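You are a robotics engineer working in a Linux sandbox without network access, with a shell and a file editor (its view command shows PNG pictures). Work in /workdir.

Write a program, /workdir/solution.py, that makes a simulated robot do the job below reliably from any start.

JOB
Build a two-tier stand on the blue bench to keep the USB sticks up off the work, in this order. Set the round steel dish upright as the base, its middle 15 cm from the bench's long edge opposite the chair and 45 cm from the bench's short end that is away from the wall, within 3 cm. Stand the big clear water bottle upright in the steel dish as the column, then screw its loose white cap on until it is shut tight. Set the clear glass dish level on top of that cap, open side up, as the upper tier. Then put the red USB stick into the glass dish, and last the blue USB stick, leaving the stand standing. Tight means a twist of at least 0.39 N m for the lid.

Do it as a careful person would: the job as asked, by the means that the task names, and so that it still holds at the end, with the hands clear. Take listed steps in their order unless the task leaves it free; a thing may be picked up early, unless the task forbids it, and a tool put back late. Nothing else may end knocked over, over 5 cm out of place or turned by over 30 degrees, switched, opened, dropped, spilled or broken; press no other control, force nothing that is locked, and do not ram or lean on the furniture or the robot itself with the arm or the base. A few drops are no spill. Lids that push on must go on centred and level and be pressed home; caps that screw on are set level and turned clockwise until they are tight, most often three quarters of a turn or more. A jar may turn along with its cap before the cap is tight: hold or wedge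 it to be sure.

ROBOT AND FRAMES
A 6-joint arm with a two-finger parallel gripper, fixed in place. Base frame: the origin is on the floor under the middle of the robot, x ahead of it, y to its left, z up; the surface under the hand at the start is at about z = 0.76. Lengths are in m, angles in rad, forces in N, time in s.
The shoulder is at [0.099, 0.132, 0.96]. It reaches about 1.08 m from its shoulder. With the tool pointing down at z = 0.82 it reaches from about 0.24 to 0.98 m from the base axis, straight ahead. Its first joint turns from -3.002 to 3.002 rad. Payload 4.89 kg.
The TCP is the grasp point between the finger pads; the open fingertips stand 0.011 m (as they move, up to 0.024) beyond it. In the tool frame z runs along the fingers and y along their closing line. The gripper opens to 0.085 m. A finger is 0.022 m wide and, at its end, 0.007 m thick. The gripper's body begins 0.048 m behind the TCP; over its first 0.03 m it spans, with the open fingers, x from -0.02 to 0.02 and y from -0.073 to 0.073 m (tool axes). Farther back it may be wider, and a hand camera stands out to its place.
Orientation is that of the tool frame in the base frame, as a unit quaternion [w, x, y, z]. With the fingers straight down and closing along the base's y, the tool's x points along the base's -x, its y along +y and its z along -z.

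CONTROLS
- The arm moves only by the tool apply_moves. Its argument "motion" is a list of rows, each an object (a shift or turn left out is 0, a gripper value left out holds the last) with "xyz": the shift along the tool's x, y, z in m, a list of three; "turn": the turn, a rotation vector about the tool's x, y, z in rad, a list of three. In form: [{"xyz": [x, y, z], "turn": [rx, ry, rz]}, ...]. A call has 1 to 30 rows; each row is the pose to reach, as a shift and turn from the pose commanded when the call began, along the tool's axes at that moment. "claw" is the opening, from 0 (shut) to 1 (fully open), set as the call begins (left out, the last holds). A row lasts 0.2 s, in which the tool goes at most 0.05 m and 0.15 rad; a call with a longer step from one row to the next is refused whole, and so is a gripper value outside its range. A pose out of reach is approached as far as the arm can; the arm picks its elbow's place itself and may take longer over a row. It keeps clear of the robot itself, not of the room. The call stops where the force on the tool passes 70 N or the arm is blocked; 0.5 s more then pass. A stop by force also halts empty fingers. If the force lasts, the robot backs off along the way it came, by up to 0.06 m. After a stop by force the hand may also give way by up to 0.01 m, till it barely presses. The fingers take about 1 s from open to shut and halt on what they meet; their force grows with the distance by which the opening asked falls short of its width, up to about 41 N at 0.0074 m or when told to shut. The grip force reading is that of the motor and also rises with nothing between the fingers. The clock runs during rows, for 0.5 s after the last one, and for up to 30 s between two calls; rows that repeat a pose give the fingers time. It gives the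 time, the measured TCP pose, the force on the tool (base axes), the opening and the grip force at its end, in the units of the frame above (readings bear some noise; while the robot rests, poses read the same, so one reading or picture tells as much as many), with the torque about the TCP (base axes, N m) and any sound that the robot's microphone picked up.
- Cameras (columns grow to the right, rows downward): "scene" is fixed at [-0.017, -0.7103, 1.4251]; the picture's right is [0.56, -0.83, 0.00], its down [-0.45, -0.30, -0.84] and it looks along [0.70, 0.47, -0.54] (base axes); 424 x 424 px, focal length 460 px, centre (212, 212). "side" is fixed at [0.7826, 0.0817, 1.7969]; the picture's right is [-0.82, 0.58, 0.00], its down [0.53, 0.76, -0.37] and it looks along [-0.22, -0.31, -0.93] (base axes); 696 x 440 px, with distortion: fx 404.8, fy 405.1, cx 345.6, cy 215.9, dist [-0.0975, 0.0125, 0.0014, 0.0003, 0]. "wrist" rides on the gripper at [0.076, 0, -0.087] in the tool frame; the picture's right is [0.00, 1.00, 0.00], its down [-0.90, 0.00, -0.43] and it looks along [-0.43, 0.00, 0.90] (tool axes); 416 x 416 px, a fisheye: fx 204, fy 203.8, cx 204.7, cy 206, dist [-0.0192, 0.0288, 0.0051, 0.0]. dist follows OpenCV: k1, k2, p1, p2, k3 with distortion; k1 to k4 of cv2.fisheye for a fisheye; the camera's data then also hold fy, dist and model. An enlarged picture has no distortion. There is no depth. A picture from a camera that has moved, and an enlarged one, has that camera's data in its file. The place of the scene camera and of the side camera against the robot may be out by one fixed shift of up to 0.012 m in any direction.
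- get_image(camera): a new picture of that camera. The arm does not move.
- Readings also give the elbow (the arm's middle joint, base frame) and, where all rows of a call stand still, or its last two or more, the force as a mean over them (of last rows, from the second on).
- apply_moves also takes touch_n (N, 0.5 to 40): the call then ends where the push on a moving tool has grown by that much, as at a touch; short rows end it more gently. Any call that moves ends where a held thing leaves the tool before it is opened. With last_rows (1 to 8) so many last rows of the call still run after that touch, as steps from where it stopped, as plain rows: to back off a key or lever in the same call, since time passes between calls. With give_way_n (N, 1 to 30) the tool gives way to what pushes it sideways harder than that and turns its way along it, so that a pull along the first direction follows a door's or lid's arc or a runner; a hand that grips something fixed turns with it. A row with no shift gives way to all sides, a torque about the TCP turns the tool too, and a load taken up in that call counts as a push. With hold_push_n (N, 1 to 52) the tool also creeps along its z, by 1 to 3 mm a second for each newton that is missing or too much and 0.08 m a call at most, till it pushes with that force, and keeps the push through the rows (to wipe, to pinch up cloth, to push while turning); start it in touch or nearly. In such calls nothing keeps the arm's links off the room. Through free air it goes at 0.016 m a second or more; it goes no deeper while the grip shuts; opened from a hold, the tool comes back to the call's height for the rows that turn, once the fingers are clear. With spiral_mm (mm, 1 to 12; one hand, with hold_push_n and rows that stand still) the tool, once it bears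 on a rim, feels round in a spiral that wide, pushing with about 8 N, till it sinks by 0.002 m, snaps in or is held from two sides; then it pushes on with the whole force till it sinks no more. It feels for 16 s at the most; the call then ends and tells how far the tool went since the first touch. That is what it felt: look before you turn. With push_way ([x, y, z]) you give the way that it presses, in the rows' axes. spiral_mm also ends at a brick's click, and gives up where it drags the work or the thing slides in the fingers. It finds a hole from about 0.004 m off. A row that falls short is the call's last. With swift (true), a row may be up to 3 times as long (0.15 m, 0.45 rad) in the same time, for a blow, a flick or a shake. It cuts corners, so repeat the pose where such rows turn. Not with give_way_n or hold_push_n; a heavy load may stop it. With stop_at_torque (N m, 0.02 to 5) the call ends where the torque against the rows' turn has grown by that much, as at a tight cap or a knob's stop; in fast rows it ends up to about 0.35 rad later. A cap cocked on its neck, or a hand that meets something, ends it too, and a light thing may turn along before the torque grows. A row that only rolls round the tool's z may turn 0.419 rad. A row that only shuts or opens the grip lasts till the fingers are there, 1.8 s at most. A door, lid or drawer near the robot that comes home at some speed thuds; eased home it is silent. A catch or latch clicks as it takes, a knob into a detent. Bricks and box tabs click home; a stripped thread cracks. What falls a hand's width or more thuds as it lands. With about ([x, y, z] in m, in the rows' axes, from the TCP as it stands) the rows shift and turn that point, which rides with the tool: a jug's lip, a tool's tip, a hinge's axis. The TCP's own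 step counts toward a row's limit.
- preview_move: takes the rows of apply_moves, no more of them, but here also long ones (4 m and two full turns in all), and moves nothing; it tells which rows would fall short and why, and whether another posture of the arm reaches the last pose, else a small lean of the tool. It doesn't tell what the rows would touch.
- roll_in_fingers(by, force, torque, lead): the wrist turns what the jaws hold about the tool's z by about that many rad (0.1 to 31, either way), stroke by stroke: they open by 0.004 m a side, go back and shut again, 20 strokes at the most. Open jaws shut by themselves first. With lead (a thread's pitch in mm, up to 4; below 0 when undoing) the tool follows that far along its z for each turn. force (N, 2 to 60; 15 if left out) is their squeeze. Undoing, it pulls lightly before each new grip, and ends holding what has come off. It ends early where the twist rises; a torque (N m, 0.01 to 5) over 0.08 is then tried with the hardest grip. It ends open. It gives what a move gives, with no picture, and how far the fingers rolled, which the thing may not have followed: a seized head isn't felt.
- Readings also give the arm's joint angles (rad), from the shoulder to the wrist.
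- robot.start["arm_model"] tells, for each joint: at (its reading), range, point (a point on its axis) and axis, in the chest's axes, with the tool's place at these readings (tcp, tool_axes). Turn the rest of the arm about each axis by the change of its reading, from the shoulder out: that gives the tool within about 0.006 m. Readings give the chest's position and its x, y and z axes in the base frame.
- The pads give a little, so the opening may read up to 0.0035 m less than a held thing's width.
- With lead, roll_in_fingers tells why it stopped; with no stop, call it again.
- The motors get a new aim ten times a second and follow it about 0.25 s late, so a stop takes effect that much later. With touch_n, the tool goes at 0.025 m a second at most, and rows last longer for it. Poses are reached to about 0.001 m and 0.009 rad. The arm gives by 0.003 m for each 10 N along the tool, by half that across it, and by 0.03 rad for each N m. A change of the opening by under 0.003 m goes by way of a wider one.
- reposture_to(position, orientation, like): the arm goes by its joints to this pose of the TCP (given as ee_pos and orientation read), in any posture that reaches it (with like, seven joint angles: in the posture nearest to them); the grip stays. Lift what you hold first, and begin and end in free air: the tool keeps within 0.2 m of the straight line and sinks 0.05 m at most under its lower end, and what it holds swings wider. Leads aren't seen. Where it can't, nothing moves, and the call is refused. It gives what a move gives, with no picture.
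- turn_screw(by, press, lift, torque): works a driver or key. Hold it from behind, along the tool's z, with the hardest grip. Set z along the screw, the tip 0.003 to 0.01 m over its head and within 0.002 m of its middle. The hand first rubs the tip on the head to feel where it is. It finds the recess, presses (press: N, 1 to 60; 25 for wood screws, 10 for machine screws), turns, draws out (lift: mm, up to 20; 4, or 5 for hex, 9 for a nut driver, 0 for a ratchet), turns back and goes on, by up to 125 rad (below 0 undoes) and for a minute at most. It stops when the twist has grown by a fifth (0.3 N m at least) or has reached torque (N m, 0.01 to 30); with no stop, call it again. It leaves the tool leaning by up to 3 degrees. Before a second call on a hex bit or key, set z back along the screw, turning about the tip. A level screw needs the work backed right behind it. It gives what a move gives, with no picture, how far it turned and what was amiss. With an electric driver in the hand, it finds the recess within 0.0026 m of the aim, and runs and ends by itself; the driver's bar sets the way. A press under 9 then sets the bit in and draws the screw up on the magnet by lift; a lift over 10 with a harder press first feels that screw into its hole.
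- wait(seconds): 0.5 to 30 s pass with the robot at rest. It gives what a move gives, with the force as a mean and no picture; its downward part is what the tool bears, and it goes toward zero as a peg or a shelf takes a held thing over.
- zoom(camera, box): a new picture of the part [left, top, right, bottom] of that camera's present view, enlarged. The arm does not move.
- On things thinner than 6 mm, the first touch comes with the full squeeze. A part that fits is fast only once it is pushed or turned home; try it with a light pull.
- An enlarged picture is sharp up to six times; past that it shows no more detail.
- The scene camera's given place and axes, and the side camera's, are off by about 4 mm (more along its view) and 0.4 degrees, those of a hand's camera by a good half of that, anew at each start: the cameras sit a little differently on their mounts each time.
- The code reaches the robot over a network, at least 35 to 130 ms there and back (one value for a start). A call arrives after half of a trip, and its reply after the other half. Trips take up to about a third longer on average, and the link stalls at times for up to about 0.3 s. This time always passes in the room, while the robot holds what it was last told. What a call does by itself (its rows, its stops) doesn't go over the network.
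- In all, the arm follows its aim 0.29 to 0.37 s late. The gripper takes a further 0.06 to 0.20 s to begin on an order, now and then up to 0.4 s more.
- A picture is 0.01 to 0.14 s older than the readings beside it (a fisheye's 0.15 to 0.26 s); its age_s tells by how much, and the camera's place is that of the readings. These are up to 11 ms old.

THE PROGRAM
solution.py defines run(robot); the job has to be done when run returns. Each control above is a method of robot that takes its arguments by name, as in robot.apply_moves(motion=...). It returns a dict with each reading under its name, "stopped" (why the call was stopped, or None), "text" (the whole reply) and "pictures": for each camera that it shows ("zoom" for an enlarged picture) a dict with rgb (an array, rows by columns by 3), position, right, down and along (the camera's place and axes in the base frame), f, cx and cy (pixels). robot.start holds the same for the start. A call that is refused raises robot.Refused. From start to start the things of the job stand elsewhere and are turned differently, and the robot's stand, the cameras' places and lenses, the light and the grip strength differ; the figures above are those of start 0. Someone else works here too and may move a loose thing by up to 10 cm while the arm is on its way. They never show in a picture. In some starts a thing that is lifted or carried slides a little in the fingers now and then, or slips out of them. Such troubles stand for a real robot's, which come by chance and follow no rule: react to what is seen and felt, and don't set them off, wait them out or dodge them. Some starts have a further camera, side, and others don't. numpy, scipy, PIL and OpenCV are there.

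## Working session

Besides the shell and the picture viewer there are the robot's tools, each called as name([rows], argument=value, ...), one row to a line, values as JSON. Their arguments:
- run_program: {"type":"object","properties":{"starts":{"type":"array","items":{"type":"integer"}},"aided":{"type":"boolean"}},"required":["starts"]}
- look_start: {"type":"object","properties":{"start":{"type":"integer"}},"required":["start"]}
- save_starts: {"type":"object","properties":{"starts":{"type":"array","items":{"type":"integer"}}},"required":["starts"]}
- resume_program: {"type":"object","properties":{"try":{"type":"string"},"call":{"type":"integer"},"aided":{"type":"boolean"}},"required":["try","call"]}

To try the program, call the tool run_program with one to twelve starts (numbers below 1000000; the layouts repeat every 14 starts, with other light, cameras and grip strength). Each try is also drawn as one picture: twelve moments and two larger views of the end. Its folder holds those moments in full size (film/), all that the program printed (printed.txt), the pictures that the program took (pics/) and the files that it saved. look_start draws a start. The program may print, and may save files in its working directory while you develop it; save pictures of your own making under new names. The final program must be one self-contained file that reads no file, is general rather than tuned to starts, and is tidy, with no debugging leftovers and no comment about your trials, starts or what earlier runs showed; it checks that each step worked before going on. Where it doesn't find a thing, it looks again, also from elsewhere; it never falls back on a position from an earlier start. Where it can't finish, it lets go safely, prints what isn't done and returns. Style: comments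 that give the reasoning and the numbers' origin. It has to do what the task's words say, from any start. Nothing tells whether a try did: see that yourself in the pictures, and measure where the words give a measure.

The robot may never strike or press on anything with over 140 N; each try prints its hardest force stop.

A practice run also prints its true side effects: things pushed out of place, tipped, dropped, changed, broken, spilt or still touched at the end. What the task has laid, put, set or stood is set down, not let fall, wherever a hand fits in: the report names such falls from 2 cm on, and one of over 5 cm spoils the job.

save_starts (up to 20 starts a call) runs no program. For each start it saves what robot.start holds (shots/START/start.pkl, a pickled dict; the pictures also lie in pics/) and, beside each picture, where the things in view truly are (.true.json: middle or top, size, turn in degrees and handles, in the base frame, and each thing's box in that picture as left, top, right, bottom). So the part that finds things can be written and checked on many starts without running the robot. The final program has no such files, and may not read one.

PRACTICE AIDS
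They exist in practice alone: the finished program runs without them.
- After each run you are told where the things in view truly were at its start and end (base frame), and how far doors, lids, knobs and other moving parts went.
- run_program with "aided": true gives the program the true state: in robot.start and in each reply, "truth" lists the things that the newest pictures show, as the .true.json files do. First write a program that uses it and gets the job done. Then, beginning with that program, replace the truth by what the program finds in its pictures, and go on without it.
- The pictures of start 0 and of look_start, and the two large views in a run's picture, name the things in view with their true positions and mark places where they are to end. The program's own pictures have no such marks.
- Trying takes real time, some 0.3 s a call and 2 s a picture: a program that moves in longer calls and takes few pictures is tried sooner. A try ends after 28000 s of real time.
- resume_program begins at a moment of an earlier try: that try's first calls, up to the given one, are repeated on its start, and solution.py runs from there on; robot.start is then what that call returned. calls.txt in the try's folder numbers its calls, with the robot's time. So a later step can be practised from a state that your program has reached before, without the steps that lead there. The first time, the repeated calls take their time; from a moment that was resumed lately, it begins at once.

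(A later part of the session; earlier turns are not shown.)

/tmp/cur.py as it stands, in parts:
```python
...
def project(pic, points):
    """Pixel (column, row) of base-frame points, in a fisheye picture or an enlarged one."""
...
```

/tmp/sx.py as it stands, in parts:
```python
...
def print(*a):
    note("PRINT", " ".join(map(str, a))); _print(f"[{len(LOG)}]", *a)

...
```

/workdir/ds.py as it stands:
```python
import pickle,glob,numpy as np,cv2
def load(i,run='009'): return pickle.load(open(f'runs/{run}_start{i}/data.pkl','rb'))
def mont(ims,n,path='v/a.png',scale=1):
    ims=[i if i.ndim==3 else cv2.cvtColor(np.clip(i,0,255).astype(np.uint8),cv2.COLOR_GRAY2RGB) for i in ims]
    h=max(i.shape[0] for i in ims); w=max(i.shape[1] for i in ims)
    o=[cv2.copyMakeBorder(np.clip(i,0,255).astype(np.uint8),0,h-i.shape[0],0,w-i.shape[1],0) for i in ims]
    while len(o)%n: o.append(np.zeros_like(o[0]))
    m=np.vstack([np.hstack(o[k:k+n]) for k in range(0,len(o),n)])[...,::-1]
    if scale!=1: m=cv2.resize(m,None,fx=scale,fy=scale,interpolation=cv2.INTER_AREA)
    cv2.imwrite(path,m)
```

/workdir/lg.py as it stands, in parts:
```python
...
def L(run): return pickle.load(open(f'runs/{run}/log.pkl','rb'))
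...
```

```bash
cd /workdir && cat parts/50_plan.py; cat t10.py; cat dev.py
```

```text
# ------------------------------------------------------------------------------------ planning

# The clutter's heights aren't measured. Plugs and tins reach LOW, and that must be kept clear of;
# bottles reach TALL, and the hand keeps clear of that too wherever it has the choice.
LOW, TALL = 0.058, 0.14
HOUSING = 0.047                 # radius of the arm's wrist housings
AZIMUTHS = np.arange(24) * np.pi / 12
UPRIGHT = [rot(a * UP) for a in AZIMUTHS]
HOVER = 0.07                    # over a grasp; from there the fingers don't hide the thing


class Planner:
    """Knows what stands where, picks poses that keep clear of it, and takes the hand there."""

    def __init__(self, arm):
        self.arm = arm
        self.things = {}        # name: Place, for what stands; the held thing is not among them
        self.clutter = None
        self.level = 0.76       # the bench's top as the task gives it, until it is measured
        self.load = None        # name and Grip of the held thing
        self.variety = 0.0      # grows with repeated setbacks, so that other poses get their turn
        self.random = np.random.default_rng(0)

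    def cheapest(self, costs, trouble):
        if not np.isfinite(costs).any():
            raise Setback(trouble)
        return np.argmin(costs + self.variety * self.random.random(len(costs)))

    def gaps(self, p, R, opening, things):
        """For N poses, the least distance of hand, wrist and load from each obstacle."""
        spheres = hand_spheres(opening)
        if self.load:
            name, held = self.load
            load = thing_spheres(name)
            spheres = np.vstack([spheres, np.column_stack([(load[:, :3] - held.p) @ held.R, load[:, 3]])])
        housings = self.arm.wrist(p, R)[3]
        points = np.concatenate([p[:, None] + np.einsum("nij,mj->nmi", R, spheres[:, :3]), housings], 1)
        radii = np.r_[spheres[:, 3], np.full(housings.shape[1], HOUSING)]
        distances = {name: thing_distance(points, name, place) for name, place in things.items()}
        distances["bench"] = points[..., 2] - self.level
        if self.clutter:
            distances.update(low=self.clutter.distance(points, LOW), tall=self.clutter.distance(points, TALL))
        else:                   # until the bench is mapped, the bottle might be anywhere
            distances["unknown"] = distances["bench"] - MOUTH - 0.01
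        return {name: (d - radii).min(1) for name, d in distances.items()}

    def raised(self, p, R, height):
        """Poses lifted to at least that height, and drawn in where the arm is too short up there."""
        p = np.column_stack([p[:, :2], np.maximum(p[:, 2], height)])
        for _ in range(4):
            inward = (self.arm.shoulder - p) * [1, 1, 0]
            short = np.maximum(-self.arm.wrist(p, R)[2], 0)
            p = p + 1.3 * short[:, None] * inward / np.linalg.norm(inward, axis=1)[:, None]
        return p

    def costs(self, p, R, opening, things, hover=0.0):
        """How awkward each of N poses is; infinite where it is out of reach or touches something.
        The hand comes down to a pose from above, so the whole column over it counts."""
        p, R = np.asarray(p), np.asarray(R)
        _, roll, spare, _ = self.arm.wrist(p, R)
        usable = (abs(roll) < ROLL_LIMIT) & (spare > 0) & (self.arm.wrist(p + hover * UP, R)[2] > 0)
        costs = np.full(len(p), np.inf)
        if usable.any():
            p, R = p[usable], R[usable]
            column = [self.gaps(self.raised(p, R, p[:, 2] + h), R, opening, things) for h in np.arange(0, 0.26, 0.025)]
            gaps = {name: np.min([g[name] for g in column], 0) for name in column[0] if name != "bench"}
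            doubt = np.exp(-np.maximum(gaps.pop("tall", np.inf), -0.02) / 0.015)
            # What can be toppled gets a wider berth than what lies flat.
            gap = np.min([g - (0.006 if self.is_high(name, things) else 0.001) for name, g in gaps.items()]
                         + [np.full(len(p), 0.1)], 0)
            turn = Rotation.from_matrix(self.arm.R.T @ R).magnitude() + abs(roll[usable])
            costs[usable] = np.where(gap > 0, 3 * np.exp(-abs(gap) / 0.012) + 0.5 * doubt + 0.04 * turn, np.inf)
        return costs

    def is_high(self, name, things):
        return name in things and things[name].foot[2] + KINDS[name].height > self.level + 0.1

    def clearance(self):
        """A load is carried low, so that it has not far to fall. The bottle's neck can slide 21 mm
        through the pads, and its foot must not drag before it is out, or it would be pulled over."""
        return 0.03 if self.load and self.load[0] == BOTTLE else 0.015

    def is_clear(self, route):
        """Whether the legs between these poses keep their distance from everything. Near an end
        that is closer than that, it is enough to draw away."""
        legs = [self.arm.between(a, b, np.linspace(0, 1, 24)) for a, b in zip(route, route[1:])]
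        p, R = map(np.concatenate, zip(*legs))
        way = np.r_[0, np.linalg.norm(np.diff(p, axis=0), axis=1).cumsum()]
        for name, gap in self.gaps(p, R, max(self.arm.opening, self.arm.width), self.things).items():
            berth = 0.03 if self.is_high(name, self.things) else self.clearance() - 0.003
            if (gap < np.minimum(berth, np.minimum(gap[0] + 0.2 * way, gap[-1] + 0.2 * (way[-1] - way)) - 0.001)).any():
                return False
        return self.arm.wrist(p, R)[2].min() > -0.008

    def ways_over(self, start, goal):
        """The straight line, then ever higher ones."""
        ends, turns = map(np.array, zip(start, goal))
        for height in ends[:, 2].min() + np.arange(0, 0.45, 0.01):
            yield list(zip(self.raised(ends, turns, height), turns))

    def ways_round(self, start, goal):
        """Through a point just over the bench, either straight or changing height only there."""
        bench, held = self.clutter.bench, self.load[1]
        along = bench.coordinates(np.array([start[0], goal[0]]))[:, 1]
        grid = np.meshgrid(np.arange(0.07, 0.3, 0.035), np.arange(max(along.min() - 0.15, 0.06), along.max() + 0.15, 0.035),
                           self.clearance() + np.array([0, 0.025]))
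        inward, along, height = (g.reshape(-1, 1) for g in grid)
        for R in (start[1], goal[1]):
            p = bench.point(inward, along) + height * UP + R @ held.R.T @ held.p
            gaps = self.gaps(p, np.broadcast_to(R, (len(p), 3, 3)), self.arm.width, self.things)
            for q in p[np.min(list(gaps.values()), 0) > 0.012]:
                yield [start, (q, R), goal]
                if abs(goal[0] - start[0])[2] > 0.1:
                    a, b = start[0] + 0.01 * UP, goal[0] + 0.01 * UP
                    yield [(a, start[1]), (np.r_[q[:2], a[2]], R), (np.r_[q[:2], b[2]], R), (b, goal[1])]

    def exposure(self, route):
        """A route's length, weighted by the load's height and by its nearness to the bench's edges."""
        p = np.array([pose[0] for pose in route])
        edge = self.clutter.bench.coordinates(p)[:, :2].min(1)
        risk = (np.maximum(p[:, 2] - self.level - self.load[1].p[2], 0) + 0.02) / np.clip(edge, 0.03, 0.15)
        return np.linalg.norm(np.diff(p, axis=0), axis=1) @ (risk[1:] + risk[:-1]) / 2

    def travel(self, p, R):
        """Take the hand to a pose by a clear way. A load goes round things rather than over them.
        The columns over both ends were checked when those poses were chosen."""
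        start, goal = self.arm.aim, (p, R)
        ways = self.ways_over(start, goal)
        if self.load:
            ways = sorted([*ways, *self.ways_round(start, goal)], key=lambda way: self.exposure([start, *way, goal]))
        way = next(filter(self.is_clear, ways), None)
        if way is None:
            raise Setback("there is no clear way")
        if self.load:
            note("route", *[q - self.level * UP for q, _ in [start, *way, goal]], [r is way for r in ways].index(True))
        for before, pose in zip([start, *way], [*way, goal]):
            if np.linalg.norm(pose[0] - before[0]) > 1e-4 or not np.allclose(pose[1], before[1]):
                self.arm.move(*pose, 0.12 if self.load else 0.22)       # gently with a load: the bottle is open

    def view(self, point, height, radius, yaws=AZIMUTHS):
        """An enlarged picture of a point, from that much higher and as nearly over it as the reach allows."""
        outward = (point - self.arm.shoulder) * [1, 1, 0]
        axis = np.cross(outward / np.linalg.norm(outward), UP)
        leans = np.repeat([0.0, 0.15, 0.3, 0.45, 0.6, 0.8], len(yaws))
        R = np.array([attitude(yaw, lean * axis) for yaw, lean in zip(np.resize(yaws, len(leans)), leans)])
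        self.go_to_best(point - R @ CAMERA - R[:, :, 2] * (height / np.cos(leans))[:, None], R, 2 * leans)
        return self.arm.close_picture(point, radius)

    def go_to_best(self, p, R, cost):
        best = self.cheapest(cost + self.costs(p, R, self.arm.opening, self.things), "there is no clear place for the hand")
        self.travel(p[best], R[best])

    def grasp(self, name):
        """The best Grip on a thing and the angle of the thing's frame for it."""
        others = dict(self.things)
        place, kind = others.pop(name), KINDS[name]
        options, costs = [], []
        for opening in {g.opening for g in kind.grips}:
            some = [(g, a) for g in kind.grips if g.opening == opening for a in (AZIMUTHS if kind.round else [place.angle])]
            p, R = zip(*(g.pose(place.foot, rot(a * UP)) for g, a in some))
            options += some
            costs += list(self.costs(p, R, opening, others, HOVER) + [g.cost for g, _ in some])
        note("grasp", name, min(costs), options[np.argmin(costs)][0].cost)
        return options[self.cheapest(costs, f"there is no room to take the {name}")]

    def placing(self, feet, turns, things):
        """The best pose of the tool that brings the load to one of these places and rotations."""
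        name, held = self.load
        feet = np.broadcast_to(feet, (len(turns), 3))
        p, R = zip(*(held.pose(foot, turn) for foot, turn in zip(feet, turns)))
        best = self.cheapest(self.costs(p, R, held.opening, things, 0.04), f"there is no room to set the {name} down")
        return p[best], R[best]

    def free_place(self, stand):
        """The nearest spot for the load with room for a hand all round it, also once the stand is up."""
        inward, along = np.meshgrid(np.arange(0.06, 0.3, 0.01), np.arange(0.06, 1.3, 0.01))
        points = self.clutter.bench.point(inward.reshape(-1, 1), along.reshape(-1, 1))
        room = np.minimum(self.clutter.distance(points) - 0.015,
                          np.linalg.norm(points - stand, axis=1) - KINDS[STEEL].radius - 0.06)
        for other, place in self.things.items():
            if place.foot[2] < self.level + 0.1:
                berth = 0.07 if self.is_high(other, self.things) else 0.0
                room = np.minimum(room, thing_distance(points + 0.005 * UP, other, place) - berth)
        too_far = np.maximum(np.linalg.norm((points - self.arm.shoulder)[:, :2], axis=1) - 0.82, 0)
        lack = np.maximum(KINDS[self.load[0]].radius + 0.04 - room, 0)
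        return points[(np.linalg.norm((points - self.arm.p)[:, :2], axis=1) + 30 * (lack + too_far)).argmin()]
import sys,pickle,numpy as np,importlib.util,subprocess
from lg import L,RR,tru
subprocess.run('cat parts/*.py > /tmp/cur.py',shell=True); sys.path.insert(0,'/tmp'); import cur as m
def view(D,k):
    e=D[k-1]; return dict(list(e['pictures'].values())[0])
def scores(run,k,name):
    D=L(run)['log'] if run not in C else C[run]; C[run]=D
    pic=view(D,k); ts=tru(D[k-1],'usb stick'); out=[]
    for t in ts:
        near=np.r_[t['centre'][:2],0.76]; px=m.project(pic,near)
        if px.min()<20 or px.max()>396: continue
        s=[m.refine(pic,n,m.spot([pic],n,near,0.012,0.001)[0][1])[0] for n in (name,m.ON_EDGE[name])]
        d=near-pic['position']; out.append((t['tilt'],np.round(s,2).tolist(),round(np.degrees(np.arctan2(np.hypot(*d[:2]),-d[2])))))
    return out
C={}
if __name__=='__main__':
    for k in (233,236,308,311): print('edge',k,scores('022_start22',k,m.RED))
    for k in (84,88,102,145,185): print('red',k,scores('024_start0',k,m.RED))
    for k in (105,109,123,165,188,192,199,214,394): print('blue',k,scores('024_start0',k,m.BLUE))


# ---- development only
import pickle, traceback
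LOG = []
NOTES = []
def note(*a):
    f = lambda x: np.array2string(np.asarray(x, float), precision=4, suppress_small=True, separator=',').replace(' ', '') if not isinstance(x, (str, bool, type(None))) else str(x)
    NOTES.append(f"[{len(LOG)}] " + " ".join(f(x) for x in a))

class Spy:
    def __init__(s, robot):
        s.r, s.start, s.Refused = robot, robot.start, robot.Refused
    def __getattr__(s, n):
        def call(**kw):
            o = getattr(s.r, n)(**kw)
            LOG.append(dict(call=n, kw=kw, **{k: v for k, v in o.items()}))
            return o
        return call

_print = print
def print(*a):
    note("PRINT", " ".join(map(str, a))); _print(f"[{len(LOG)}]", *a)

_run = run
def run(robot):
    try:
        _run(Spy(robot))
    except Exception:
        _print(traceback.format_exc()[-900:])
    open('notes.txt', 'w').write("\n".join(NOTES) + "\n")
    pickle.dump(dict(start=robot.start, log=LOG), open('log.pkl', 'wb'))
```

```bash
cd /workdir && sed -n 1,290p parts/60_job.py
```

```text
# ------------------------------------------------------------------------------------- the job

GOAL = (0.15, 0.45)             # from the long edge and from the short end
TIGHT = 0.39                    # N m
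PRESS = 65                      # as near as the noise allows to the 70 N at which the arm stops
ORDER = (STEEL, BOTTLE, CAP, GLASS, RED, BLUE)
# What each thing rests on, how high over that one's foot, and how far off its middle it may be.
SEATS = {BOTTLE: (STEEL, STEEL_FLOOR, 0.007), CAP: (BOTTLE, SHUT_TOP - CAP_HEIGHT, 0.008),
         GLASS: (CAP, CAP_HEIGHT, 0.004)}


class Job(Planner):
    def __init__(self, robot):
        super().__init__(Arm(robot))
        self.home = self.arm.aim
        self.bench = None
        self.goal = None        # the stand's place on the bench
        self.leads = {}         # name: where the last sweep saw something like it

    # Finding things

    def find_corner(self):
        """Look down ahead and to either side until the bench's edge and free end are seen."""
        pics, trouble = [], Setback("the bench's free end is not in view")
        for x, y in ((0.72, 0.1), (0.68, 0.4), (0.68, -0.4), (0.45, 0.0), (0.9, 0.0)):
            self.view(np.array([x, y, self.level]), 0.48, 0.2, yaws=[0.0])
            pics.append(self.arm.wide_picture())
            try:
                self.bench, end_seen = find_bench(pics, self.level)
                if end_seen:
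                    return
            except Setback as setback:
                trouble = setback
        raise trouble

    def sweep(self):
        """Wide and enlarged pictures along the bench, as far as the arm can take things from."""
        wide, close = [], []
        yaw = np.arctan2(self.bench.axes[1, 0], self.bench.axes[0, 0])
        for along in np.arange(0.1, 2.0, 0.18):
            point = self.bench.point(0.14, along)
            if np.linalg.norm((point - self.arm.shoulder)[:2]) < 1.1:
                close.append(self.view(point, 0.42, 0.21, yaws=[yaw]))
                wide.append(self.arm.wide_picture())
                length = along + 0.15
        return wide, close, length

    def gather_leads(self, close, length, names):
        corners = np.array([self.bench.point(i, a) for i in (-0.02, 0.33) for a in (0.0, length)])
        middle, half = corners.mean(0), np.ptp(corners, axis=0)[:2] / 2
        pics = [self.arm.placed(pic) for pic in close]
        for name in names:
            self.leads[name] = [place for _, place in spot(pics, name, middle, half, 0.0015, count=3)]

    def survey(self):
        self.things, self.clutter = {}, None
        self.arm.set_opening(FULL_OPEN)
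        self.find_corner()
        wide, close, length = self.sweep()
        self.gather_leads(close, length, [BOTTLE])
        self.find(BOTTLE)
        self.calibrate()
        wide = [self.arm.placed(pic) for pic in wide]
        self.bench, end_seen = find_bench(wide, self.level)
        if not end_seen:
            raise Setback("the bench's free end is not in view")
        self.goal = self.bench.point(*GOAL)
        self.gather_leads(close, length, ORDER)
        for name in sorted(set(ORDER) - {BOTTLE}, key=lambda n: self.leads[n][0].foot[1]):
            self.find(name)
        swept = [(name, self.leads[name][0]) for name in ORDER]
        self.clutter = Clutter(wide, self.bench, length, swept + list(self.things.items()))

    def calibrate(self):
        """The camera sits a few mm off its given place, and the cap fits its neck to half a mm.
        So the bottle's ring is viewed from all round, and the camera's error and the ring's place
        are fitted together. The ring's height also gives the bench's."""
        arm, shape = self.arm, KINDS[BOTTLE].shape
        ring = self.things[BOTTLE].foot + COLLAR * UP
        outward = np.arctan2(ring[1], ring[0] - arm.shoulder[0])
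        pics = []
        for offset, yaw, lean in (((0.04, 0, 0.13), 1.3, 0), ((0, 0, 0.06), 1.3, 0), ((0.02, 0.02, 0.065), 1.3, 0.4),
                                  ((0, 0, 0.06), 0, 0), ((0, 0, 0.06), -1.8, 0), ((0.02, -0.02, 0.065), -1.8, -0.4),
                                  ((0.04, 0, 0.13), -1.8, 0)):
            R = attitude(outward + yaw, lean * heading(outward))
            arm.move(ring - R @ offset, R)
            pics.append(arm.close_picture(ring, 0.04))
        fit = np.r_[arm.camera_error, ring]
        for half in (0.014, 0.003):
            views = [arm.placed(pic, fit[:6]) for pic in pics]
            found = [match([view], shape, fit[6:] - COLLAR * UP, half, 0.0003)[0] for view in views]
            pixels = [project(view, foot + COLLAR * UP) for view, (_, foot, _) in zip(views, found)]

            def misfit(x):
                """In units of 0.2 mm at the ring, and of the camera's stated error."""
                off = [(project(arm.placed(pic, x[:6]), x[6:]) - pixel) * np.linalg.norm(x[6:] - pic["position"])
                       / pic["f"] / 0.0002 for pic, pixel in zip(pics, pixels)]
                return np.r_[np.ravel(off), x[:3] / 0.002, x[3:6] / 0.003]

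            result = least_squares(misfit, fit, x_scale=0.001)
            fit = result.x
        note("calibration", fit[:3] * 1e3, fit[6:], abs(result.fun[:-6]).max() * 0.2, [f[0] for f in found])
        if abs(result.fun[:-6]).max() > 4 or min(score for score, _, _ in found) < 0.35:
            raise Setback("the bottle did not stay put while it was measured")
        arm.camera_error, self.level = fit[:6], fit[8] - COLLAR
        self.things[BOTTLE] = Place(fit[6:] - COLLAR * UP)

    def measure(self, name, pic, near, half, in_stand=False):
        """Note the thing's place if the picture shows it within `half` of near."""
        kind = KINDS[name]
        # In the stand the background spoils the scores: true ones are over 0.5, false ones under 0.35.
        shape, accept = (kind.in_stand, 0.42) if in_stand else (None, kind.accept)
        score, place = refine(pic, name, spot([pic], name, near, half, 0.001, shape=shape)[0][1], shape)
        note("measure", name, score, place.foot, place.angle)
        if score > accept:
            self.things[name] = place
        return score > accept

    def search(self, lies, pic, near):
        """Note the best match of any of a thing's lies anywhere in the picture, and return that lie."""
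        matches = [(*refine(pic, lie, place), lie) for lie in lies for _, place in spot([pic], lie, near, 0.125, 0.001, count=3)]
        for score, place, lie in sorted(matches, key=lambda m: -m[0]):
            note("search", lie, score, place.foot, place.angle, *[f"{m[2][-4:]}{m[0]:.2f}" for m in matches])
            if score > KINDS[lie].accept and not self.is_lookalike(lie, place):
                self.things = {n: p for n, p in self.things.items() if n not in lies} | {lie: place}
                return lie
        return None

    def is_lookalike(self, name, place):
        """A tin's lid looks like the cap, and the bottle's clear foot like the glass dish."""
        if self.clutter and self.clutter.distance(place.foot[None])[0] < 0:
            return True
        bottle = self.things.get(BOTTLE) if name != BOTTLE else None
        return bottle is not None and np.linalg.norm((bottle.foot - place.foot)[:2]) < 0.03

    def find(self, name):
        """Look for a loose thing where it was, then at each lead, then along the bench again.
        Returns its name, which also tells how it lies."""
        if self.is_high(name, self.things) and name != BOTTLE and self.inspect(name, self.things[name].foot):
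            return name
        lies = next((lies for lies in LIES if name in lies), (name,))
        top, height = (COLLAR * UP, 0.22) if name == BOTTLE else (0.0, 0.33)
        last = [self.things[lie] for lie in lies if lie in self.things]
        for swept in (False, True):
            leads = [lead for rank in zip(*(self.leads[lie] for lie in lies if lie in self.leads)) for lead in rank]
            for place in leads if swept else last + leads[:3]:
                near = np.r_[place.foot[:2], self.level]
                found = self.search(lies, self.view(near + top, height, 0.17), near)
                if found:
                    return found
            if not swept:
                self.gather_leads(*self.sweep()[1:], lies)
        raise Setback(f"the {name} is nowhere to be seen")

    def inspect(self, name, foot):
        """Measure a thing of the stand from above, with a second look from another side if need be.
        Returns the picture that shows it, or None."""
        top, yaws = foot + KINDS[name].height * UP, AZIMUTHS
        for _ in range(2):
            pic = self.view(top, max(0.17, self.level + 0.33 - top[2]), KINDS[name].radius + 0.035, yaws)
            if self.measure(name, pic, foot, 0.015, in_stand=True):
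                return pic
            yaws = self.arm.angles(*self.arm.aim)[0] + np.array([-2.0, -1.2, 1.2, 2.0])
        return None

    def in_place(self, name):
        """Whether a fresh look shows the thing where it belongs in the stand."""
        if name in (RED, BLUE):
            pic = self.inspect(GLASS, self.things[GLASS].foot)
            if pic is None:
                return False
            # The dish's middle shows the white cap, unless a stick covers it.
            floor = self.things[GLASS].foot + GLASS_FLOOR * UP
            cues = plane_cues([pic], plane_grid(floor + STICK_HEIGHT * UP, np.eye(3), (12, 12), 0.001))
            note("share", cues["red"].mean(), cues["bench"].mean())
            if cues["red" if name == RED else "bench"].mean() < 0.1:
                return False
            self.things[name] = spot([pic], name, floor + (name == BLUE) * STICK_HEIGHT * UP, 0.008, 0.001)[0][1]
            return True
        if name == STEEL:
            seat, slack = self.goal, 0.012
        else:
            support, height, slack = SEATS[name]
            seat = self.things[support].foot + height * UP
        before = self.things[name]
        pic = self.inspect(name, seat)
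        if pic and name == CAP and spot([pic], BOTTLE, seat - height * UP, 0.015, 0.0005)[0][0] > 0.42:
            self.things[CAP] = before       # that was the open bottle's ring, which the cap would hide
            return False
        return pic is not None and np.linalg.norm(self.things[name].foot - seat) < slack

    def loose_things(self, name):
        """The things that aren't in the stand when this one's turn comes."""
        return {n: place for n, place in self.things.items() if n not in ORDER[:ORDER.index(name)]}

    # Taking and setting down

    def take(self, name):
        name = self.find(name)
        arm, kind, planned = self.arm, KINDS[name], self.things[name]
        held, angle = self.grasp(name)
        p, R = held.pose(planned.foot, rot(angle * UP))
        arm.set_opening(held.opening)
        self.travel(p + HOVER * UP, R)
        # A last look, since someone may have moved it while the hand was on its way.
        pic = arm.close_picture(planned.foot + kind.height * UP, kind.radius + 0.025)
        seen = self.measure(name, pic, planned.foot, 0.006, in_stand=planned.foot[2] > self.level + 0.002)
        place = self.things[name]
        if not seen or np.linalg.norm(place.foot - planned.foot) > 0.005 or np.cos(place.angle - planned.angle) < 0.98:
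            raise Setback(f"the {name} is no longer where it was")
        p, R = held.pose(place.foot, rot((angle + place.angle - planned.angle) * UP))
        arm.move(p + 0.045 * UP, R)
        self.close_on(name, held, p, R)
        arm.move(arm.p + self.clearance() * UP, R, 0.05)

    def close_on(self, name, held, p, R):
        arm = self.arm
        if arm.move(p, R, 0.025, touch=4) and arm.p[2] > p[2] + 0.003:
            raise Setback(f"a finger landed on the {name}")
        held = replace(held, p=held.p + (arm.p - p)[2] * UP)
        arm.set_opening(0.0)
        note("shut", name, arm.width)
        if arm.width < 0.0012 or abs(arm.width - held.width) > 0.005:
            arm.set_opening(held.opening)
            raise Setback(f"the fingers missed the {name}")
        del self.things[name]
        self.load, arm.held_width = (name, held), arm.width

    def take_for_stand(self, name):
        """A cap that lies wrongly is righted first, and where only an awkward grip is free, the
        thing is first moved into the open with it."""
        for _ in range(4):
            self.take(name)
            if self.load[1].final:
                return
            if self.load[0] in (UPTURNED, ROLLED):
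                self.turn_over()
            else:
                self.set_aside()
        raise Setback(f"the {name} can't be taken squarely")

    def turn_over(self):
        """Carry the cap or the glass dish to an open place and right it by quarter turns. In between
        the fingers stay round it, so it can't roll away."""
        arm, (name, held) = self.arm, self.load
        if held.R[1, 1] < 0:                                # its two ends look alike from above
            held = replace(held, p=UPRIGHT[12] @ held.p, R=UPRIGHT[12] @ held.R)
        options = [(self.bench.point(0.11, along), turn) for along in np.arange(0.1, 1.0, 0.07) for turn in UPRIGHT[::3]]
        costs = np.array([np.linalg.norm(foot - arm.p) for foot, _ in options])
        for stage in (held, *RIGHTING[name][-1]):
            costs += self.costs(*zip(*(stage.pose(*option) for option in options)), held.opening, self.things, 0.04)
        foot, turn = options[self.cheapest(costs, f"there is no room to turn the {name} over")]
        note("flip", name, foot, turn[:2, 0], costs.min())
        p, R = held.pose(foot, turn)
        self.travel(p + 0.025 * UP, R)
        self.lower(p, R)
        for before, after in RIGHTING[name]:
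            self.load, self.things[name] = None, Place(foot)
            arm.set_opening(before.opening)
            p, R = before.pose(foot, turn)
            arm.move(arm.p + 0.01 * UP, speed=0.04)
            arm.move(p + 0.01 * UP, R)
            self.close_on(name, before, p, R)
            p, R = after.pose(foot, turn)
            arm.move(arm.p + 0.028 * UP, speed=0.05)
            arm.move(p + 0.028 * UP, R)
            self.lower(p, R)
        self.let_go(self.level, opening=held.opening)

    def look_in_hand(self):
        """Measure how far the held thing sits from the middle of the pads. One picture can't tell a
        slide across them from one along them, so after more than a few mm it is taken anew."""
        arm, (name, held) = self.arm, self.load
        turn = arm.R @ held.R.T
        foot, kind = arm.p - turn @ held.p, KINDS[name]
        pic = arm.close_picture(foot + kind.height * turn[:, 2], kind.radius + 0.015)
        score, seen, _ = match([pic], kind.in_hand or kind.shape, foot, (0.008, 0.001), 0.0003, axes=turn)[0]
        note("in hand", name, score, turn.T @ (seen - foot) * 1e3, arm.width)
        if score < 0.2 or np.linalg.norm(seen - foot) > 0.0045:
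            raise Setback(f"the {name} has slid in the fingers")
        self.load = name, replace(held, p=held.p - turn.T @ (seen - foot) * [1, 0, 0])

    def look_past_load(self, support, height, unwind=0.0):
        """Hold the load beside its support, with its foot at that height, and measure both.
        `unwind` favours poses that leave the wrist room to turn clockwise."""
        arm, (name, held) = self.arm, self.load
        foot = self.things[support].foot
        p, R = map(np.array, zip(*(held.pose(np.r_[foot[:2], height], turn) for turn in UPRIGHT)))
```

```bash
cd /workdir && sed -n 291,560p parts/60_job.py
```

```text
        aside = R[:, :, 0] * [1, 1, 0]
        p -= (KINDS[name].radius + KINDS[support].radius + 0.015) * aside / np.linalg.norm(aside, axis=1)[:, None]
        self.go_to_best(p, R, unwind * arm.wrist(p, R)[1] + np.linalg.norm(p - arm.p, axis=1))
        pic = arm.close_picture(foot + KINDS[support].height * UP, KINDS[support].radius + 0.02)
        if not self.measure(support, pic, foot, 0.008, in_stand=support != STEEL):
            raise Setback(f"the {support} is no longer where it was")
        self.look_in_hand()
        return self.things[support].foot

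    def lower(self, p, R, slack=0.008):
        """Down until something touches, slowly from `slack` over the expected height. Returns how
        far over that height it was."""
        arm = self.arm
        if not (arm.move(p + slack * UP, R, 0.025, touch=4) or arm.move(p - 0.012 * UP, R, 0.005, touch=2.5)):
            raise Setback("there was nothing to rest on")
        note("touch", (arm.p - p) * 1e3, arm.force, arm.torque)
        return arm.p[2] - p[2]

    def rise(self, by=0.05):
        arm = self.arm
        arm.move(self.raised(arm.p[None], arm.R[None], arm.p[2] + by)[0], speed=0.06)

    def let_go(self, height, opening=None):
        """Open, note the thing as standing at that height under where it was held, and rise clear."""
        arm, (name, held) = self.arm, self.load
        turn = arm.R @ held.R.T
        self.things[name] = Place(np.r_[(arm.p - turn @ held.p)[:2], height], np.arctan2(turn[1, 0], turn[0, 0]))
        self.load = None
        arm.set_opening(opening or held.opening)
        self.rise()

    def set_on_bench(self, foot):
        name, held = self.load
        # Mirroring the hand's lean rolls a stick by 64 degrees, well past the 27 at which it topples.
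        roll = -2 * np.arcsin(held.R[1, 2]) if name in ON_EDGE.values() else 0.0
        p, R = self.placing(foot, [turn @ rot([roll, 0, 0]) for turn in UPRIGHT], self.things)
        self.travel(p + (self.clearance() + 0.005) * UP, R)
        self.lower(p, R)
        self.let_go(self.level)

    def set_aside(self):
        self.set_on_bench(self.free_place(self.goal))

    def bear(self, push, turn=0.0):
        """One step toward that downward push, turning clockwise, and giving way to side forces.
        Measured: the arm springs by 1 mm for 2.2 N along the tool and for about 9 N across it."""
        force = self.arm.R.T @ self.arm.force
        shift = np.r_[force[:2] / 9000, np.clip((push + force[2]) / 2200, -0.015, 0.008)]
        self.arm.rows([{"xyz": (k * shift).tolist(), "turn": [0, 0, k * turn]} for k in (0.25, 0.5, 0.75, 1.0)])

    def ease_off(self):
        for _ in range(8):
            if self.arm.force[2] > 2.5:
                self.bear(0.0)

    # The steps

    def set_base(self):
        """What lies on the stand's place, or so near that the finished stand would be in the hand's
        way, is moved aside first. The bottle is taken before the stand is high, so it may stay nearer."""
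        for name in [n for n in self.things if n != STEEL]:
            room = KINDS[name].radius + (0.055 if name == BOTTLE else 0.085)
            if np.linalg.norm(self.things[name].foot - self.goal) < room:
                self.take(name)
                self.set_aside()
        self.take(STEEL)
        self.set_on_bench(self.goal)

    def stand_bottle(self):
        self.take_for_stand(BOTTLE)
        over = KINDS[STEEL].height - STEEL_FLOOR + self.clearance()
        floor = self.look_past_load(STEEL, self.level + STEEL_FLOOR + over) + STEEL_FLOOR * UP
        p, R = self.placing(floor, UPRIGHT, self.loose_things(BOTTLE))
        self.travel(p + over * UP, R)
        if self.lower(p, R) > 0.008:                        # the dish's rim is 13 mm over its floor
            self.rise(0.035)
            raise Setback("the bottle came down on the dish's rim")
        self.let_go(floor[2])

    def seat_cap(self, mouth):
        """Lower the held cap over the neck. It fits to 0.8 mm, which is about what the arm can hit,
        so after a miss the likeliest place that is still untried comes next."""
        arm = self.arm
        turn = attitude(arm.angles(*arm.aim)[0], (0, 0)) @ self.load[1].R.T
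        offsets = plane_grid(np.zeros(3), np.eye(3), (12, 12), 0.0003).reshape(-1, 3)
        misses = []
        for _ in range(20):
            held = self.load[1]
            p, R = held.pose(mouth, turn)
            belief = (1 + (np.linalg.norm(offsets, axis=1) / 0.001) ** 2) ** -2
            for miss in misses:
                belief *= ramp(np.linalg.norm((p + offsets - miss)[:, :2], axis=1), 0.0, 0.0013) ** 2
            p = p + offsets[belief.argmax()]
            if not misses:
                arm.move(np.r_[p[:2], arm.p[2]], R, 0.06)
            arm.move(p + 0.006 * UP, R, 0.025)
            depth = MOUTH - SHUT_TOP + CAP_HEIGHT - 0.003   # to the thread's start, 3 mm over shut
            high = self.lower(p - depth * UP, R, slack=depth + 0.006) - depth
            if high < -depth / 2:
                note("seated after", len(misses))
                return
            # It stands on the mouth. That tells how deep it sits in the fingers, which the picture
            # could not: the cap is somewhere along the camera's line of sight.
            sight = held.p + held.R @ CAMERA - CAP_HEIGHT * UP
            self.load = CAP, replace(held, p=held.p + high * sight / sight[2])
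            misses.append(arm.p)
        raise Setback("the cap would not go onto the neck")

    def screw_on_cap(self):
        arm = self.arm
        self.take_for_stand(CAP)
        foot = self.look_past_load(BOTTLE, self.things[BOTTLE].foot[2] + MOUTH + 0.02, unwind=0.3)
        self.seat_cap(foot + MOUTH * UP)
        held = self.load[1]
        about = (held.R.T @ -held.p * [1, 1, 0]).tolist()
        start = arm.roll()
        # The push keeps the bottle from turning along up to about 0.15 N m.
        strokes = [{"turn": [0, 0, a]} for a in np.linspace(0, ROLL_LIMIT + 0.15 - start, 30)]
        stopped = arm.rows(strokes, hold_push_n=20, stop_at_torque=0.13, about=about)
        turned = arm.roll() - start
        note("screwed", stopped, turned, arm.p, arm.force, arm.torque)
        self.ease_off()
        if stopped and turned < np.pi:                      # the thread takes three quarters of a turn
            arm.rows([{"turn": [0, 0, -a]} for a in np.linspace(0, turned, 30)], hold_push_n=2, about=about)
            self.rise(0.03)
            raise Setback("the cap jammed on its thread")
        self.let_go(foot[2] + SHUT_TOP - CAP_HEIGHT)

    def tighten_cap(self):
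        """One hand can't also hold the bottle, and the pads slide under a hard push. So the open
        hand's palm presses cap and bottle onto the dish, which holds the bottle up to about
        0.47 N m, and turns until the wrist has felt enough twist."""
        arm = self.arm
        R = np.array([attitude(a, (0, 0)) for a in AZIMUTHS])
        p = np.tile(self.things[CAP].foot + (CAP_HEIGHT - PALM) * UP, (len(R), 1))
        arm.set_opening(FULL_OPEN)
        self.go_to_best(p + 0.08 * UP, R, abs(arm.wrist(p, R)[1] + 1.5))
        if not -0.002 < self.lower(p[0], arm.aim[1]) < 0.005:
            self.rise(0.08)
            raise Setback("the cap is not down on its thread")
        twists, twist = [0.0] * 3, 0.0
        while twist < TIGHT + 0.05 and arm.roll() < ROLL_LIMIT and len(twists) < 40:
            self.bear(PRESS, 0.15 if arm.force[2] > PRESS - 8 else 0.0)
            twists.append(arm.torque[2])
            twist = max(twist, np.mean(twists[-4:]))        # one reading is good to about 0.03 N m
            note("twist", arm.p, arm.force, arm.torque)
        self.ease_off()
        self.rise(0.08)
        if twist < TIGHT + 0.02:
            raise Setback("the cap is not tight yet")

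    def set_tier(self):
        self.take_for_stand(GLASS)
        top = self.look_past_load(CAP, self.things[CAP].foot[2] + CAP_HEIGHT + 0.025) + CAP_HEIGHT * UP
        p, R = self.placing(top, UPRIGHT, self.loose_things(GLASS))
        self.travel(p + 0.025 * UP, R)
        # Upside down after a fall it looks the same from above, but it then sinks over the cap.
        depth = GLASS_RIM - GLASS_FLOOR
        if self.lower(p - depth * UP, R, slack=depth + 0.008) < depth / 2:
            self.rise()
            self.turn_over()
            raise Setback("the glass dish lay upside down")
        self.let_go(top[2])

    def put_in_stick(self, name):
        """A stick is only 4 mm shorter than the dish is wide, so it goes in with one end dipped, to
        just over the floor and 5 mm short of the wall. The blue one goes across the red one."""
        arm = self.arm
        self.take_for_stand(name)
        floor = self.look_past_load(GLASS, self.things[GLASS].foot[2] + GLASS_RIM + 0.025) + GLASS_FLOOR * UP
        if name == RED:
            angles, gap = AZIMUTHS, 0.002
        else:
            angles, gap = self.things[RED].angle + np.add.outer([np.pi / 2, -np.pi / 2], [0, 0.2, -0.2]).ravel(), 0.004
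        turns = [rot(a * UP) @ rot([0, 0.44, 0]) for a in angles]
        feet = [floor + gap * UP + 0.0258 * heading(a) - turn @ [STICK_HALF, 0, 0.002] for a, turn in zip(angles, turns)]
        p, R = self.placing(feet, turns, self.loose_things(name))
        self.travel(p + 0.04 * UP, R)
        arm.move(p, R, 0.02, touch=2)
        note("stick", (arm.p - p) * 1e3, arm.force)
        if arm.p[2] > p[2] + 0.008:
            raise Setback(f"the {name} caught on the rim")
        self.let_go(floor[2], opening=0.025)                # any wider, and the fingers would push the dish

    # Keeping track

    def free_hand(self):
        """Set down what is held, or let go of what slipped, and rise clear. Returns what slipped."""
        name = self.load[0] if self.load else None
        if self.arm.held_width:
            self.set_aside()
            return None
        if name:
            self.let_go(self.level)
        else:
            self.rise()
        return name

    def work(self, steps):
        """Do the steps in their order, each confirmed by a look. After a setback, go on from the
        last step whose result still stands. Returns the steps that are left."""
        done, setbacks = 0, [0] * len(steps)
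        troubled = False
        while done < len(steps) and setbacks[done] < 8:
            what, action, name = steps[done]
            try:
                slipped = self.free_hand() if troubled else None
                if troubled:
                    troubled = False
                    if slipped and self.landed_in_place(slipped, name):
                        done += 1
                        continue
                    if steps[done - 1][2] and done and not self.in_place(steps[done - 1][2]):
                        done -= 1
                        raise Setback(f"the {steps[done][2]} is no longer in its place")
                note("STEP", what)
                self.variety = 0.2 * max(setbacks[done] - 1, 0)
                action()
                if name and not self.in_place(name):
                    raise Setback(f"the {name} is not in its place")
                done += 1
            except (Setback, self.arm.robot.Refused) as setback:
                print(f"{what}: {setback}")
                setbacks[done] += 1
                troubled = True
        return steps[done:]

    def landed_in_place(self, slipped, name):
        near = np.linalg.norm((self.things[slipped].foot - self.goal)[:2]) < 0.05
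        if slipped == name and near and self.in_place(name):
            return True
        self.find(slipped)
        return False

    def withdraw(self):
        """Leave the hand empty, open and back where it started."""
        arm = self.arm
        for last_resort in (False, True):
            try:
                if last_resort and arm.held_width:
                    self.lower(np.r_[arm.p[:2], self.level + self.load[1].p[2]], arm.aim[1])
                    self.let_go(self.level)
                self.free_hand()
                self.travel(*self.home)
                return
            except (Setback, arm.robot.Refused) as setback:
                print(f"withdraw: {setback}")


def run(robot):
    job = Job(robot)
    left = job.work([("find the things", job.survey, None),
                     ("set the steel dish as the base", job.set_base, STEEL),
                     ("stand the bottle in it", job.stand_bottle, BOTTLE),
                     ("screw the cap on", job.screw_on_cap, CAP),
                     ("tighten the cap", job.tighten_cap, CAP),
                     ("set the glass dish on the cap", job.set_tier, GLASS),
                     ("put the red stick in", lambda: job.put_in_stick(RED), RED),
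                     ("put the blue stick in", lambda: job.put_in_stick(BLUE), BLUE)])
    job.withdraw()
    print("Not done: " + "; ".join(what for what, _, _ in left) if left else "The stand is built.")
```

```bash
cd /workdir && cat lg.py; ls runs; du -sh runs; df -h . | tail -1
```

```text
import pickle,sys,numpy as np,cv2
from ds import mont
from scipy.spatial.transform import Rotation
np.set_printoptions(linewidth=200,precision=4,suppress=True)
def L(run): return pickle.load(open(f'runs/{run}/log.pkl','rb'))
def pic(e): return list(e['pictures'].values())[0]
def RR(e):
    w,x,y,z=e['orientation']; return Rotation.from_quat([x,y,z,w]).as_matrix()
def tru(e,name):
    return [t for t in e.get('truth',[]) if t['name']==name and (name!='lid' or abs(t['size'][0]-.032)<.002 and t['size'][2]<.018)]
def line(k,e,names=()):
    kw={a:b for a,b in e['kw'].items() if a!='motion'}
    s=f"{k+1} {e['call'][:5]} {len(e['kw'].get('motion',[]))} {kw} t{e.get('t')} p{e.get('ee_pos')} F{e.get('force')} M{e.get('ft_torque')} w{e.get('width')} {(e.get('stopped') or '')[:50]}"
    for n in names:
        for t in tru(e,n): s+=f" |{n[:3]} {t['centre']} {t['yaw']} {t['tilt']}"
    return s.replace(', ',',')
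if __name__=='__main__':
    D=L(sys.argv[1])['log']
    if sys.argv[2]=='pics':
        ims=[]
        for k in map(int,sys.argv[3:]):
            while not D[k-1].get('pictures'): k-=1
            im=pic(D[k-1])['rgb'].copy(); cv2.putText(im,str(k),(5,20),0,.6,(255,255,0),2); ims.append(im)
        mont(ims,4)
    else:
        N={'L':'lid','B':'distilled water bottle','S':'steel parts dish','G':'glass dish','U':'usb stick'}
        for k in range(int(sys.argv[2])-1,int(sys.argv[3])): print(line(k,D[k],[N[c] for c in (sys.argv[4] if len(sys.argv)>4 else '')]))
002_start0
003_start0
004_start0
005_start0
006_start0
007_start0
008_start0
009_start0
009_start1
009_start10
009_start11
009_start2
009_start3
009_start4
009_start5
009_start6
009_start7
009_start8
009_start9
010_start0
011_start0
012_start0
013_start0
014_start0
015_start1
015_start2
015_start3
015_start4
015_start5
015_start6
016_start3
017_start3
018_start10
018_start11
018_start12
018_start13
018_start7
018_start8
018_start9
019_start10
019_start7
020_start7
021_start7
022_start20
022_start21
022_start22
022_start23
022_start24
022_start25
022_start26
022_start27
022_start28
022_start29
022_start30
022_start31
023_start22
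024_start0
024_start6
024_start8
025_start0
025_start2
026_start0
026_start2
026_start4
027_start0
027_start4
2.8G	runs
/dev/vda        252G  4.2G   77G   6% /
```

```bash
cd /workdir && cat > t11.py <<'EOF'
import sys,pickle,numpy as np,subprocess,glob,os
from lg import L,tru
subprocess.run('cat parts/*.py > /tmp/cur.py',shell=True); sys.path.insert(0,'/tmp'); import cur as m
out=[]
for run in sorted(os.path.basename(d) for d in glob.glob('runs/02[2467]_*')+glob.glob('runs/019_*')):
    try: D=L(run)['log']
    except Exception as e: print(run,e); continue
    for k,e in enumerate(D):
        if e['call']!='zoom': continue
        pic=dict(e['pictures']['zoom'])
        ts=[t for t in e.get('truth',[]) if t['name']=='usb stick' and t['centre'][2]<0.775]
        keep=[]
        for t in ts:
            near=np.r_[t['centre'][:2],0.76]; px=m.project(pic,near)
            if px.min()<30 or px.max()>386: continue
            keep.append(t)
        if keep: out.append((run,k+1,pic,keep))
pickle.dump(out,open('/tmp/sticks.pkl','wb'))
print(len(out)); print(out[0][3])
EOF
python t11.py
```

```text
674
[{'name': 'usb stick', 'centre': [0.715, 0.133, 0.764], 'size': [0.058, 0.018, 0.009], 'yaw': -91.0, 'tilt': 0, 'foot_top_z': [0.76, 0.769]}]
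```

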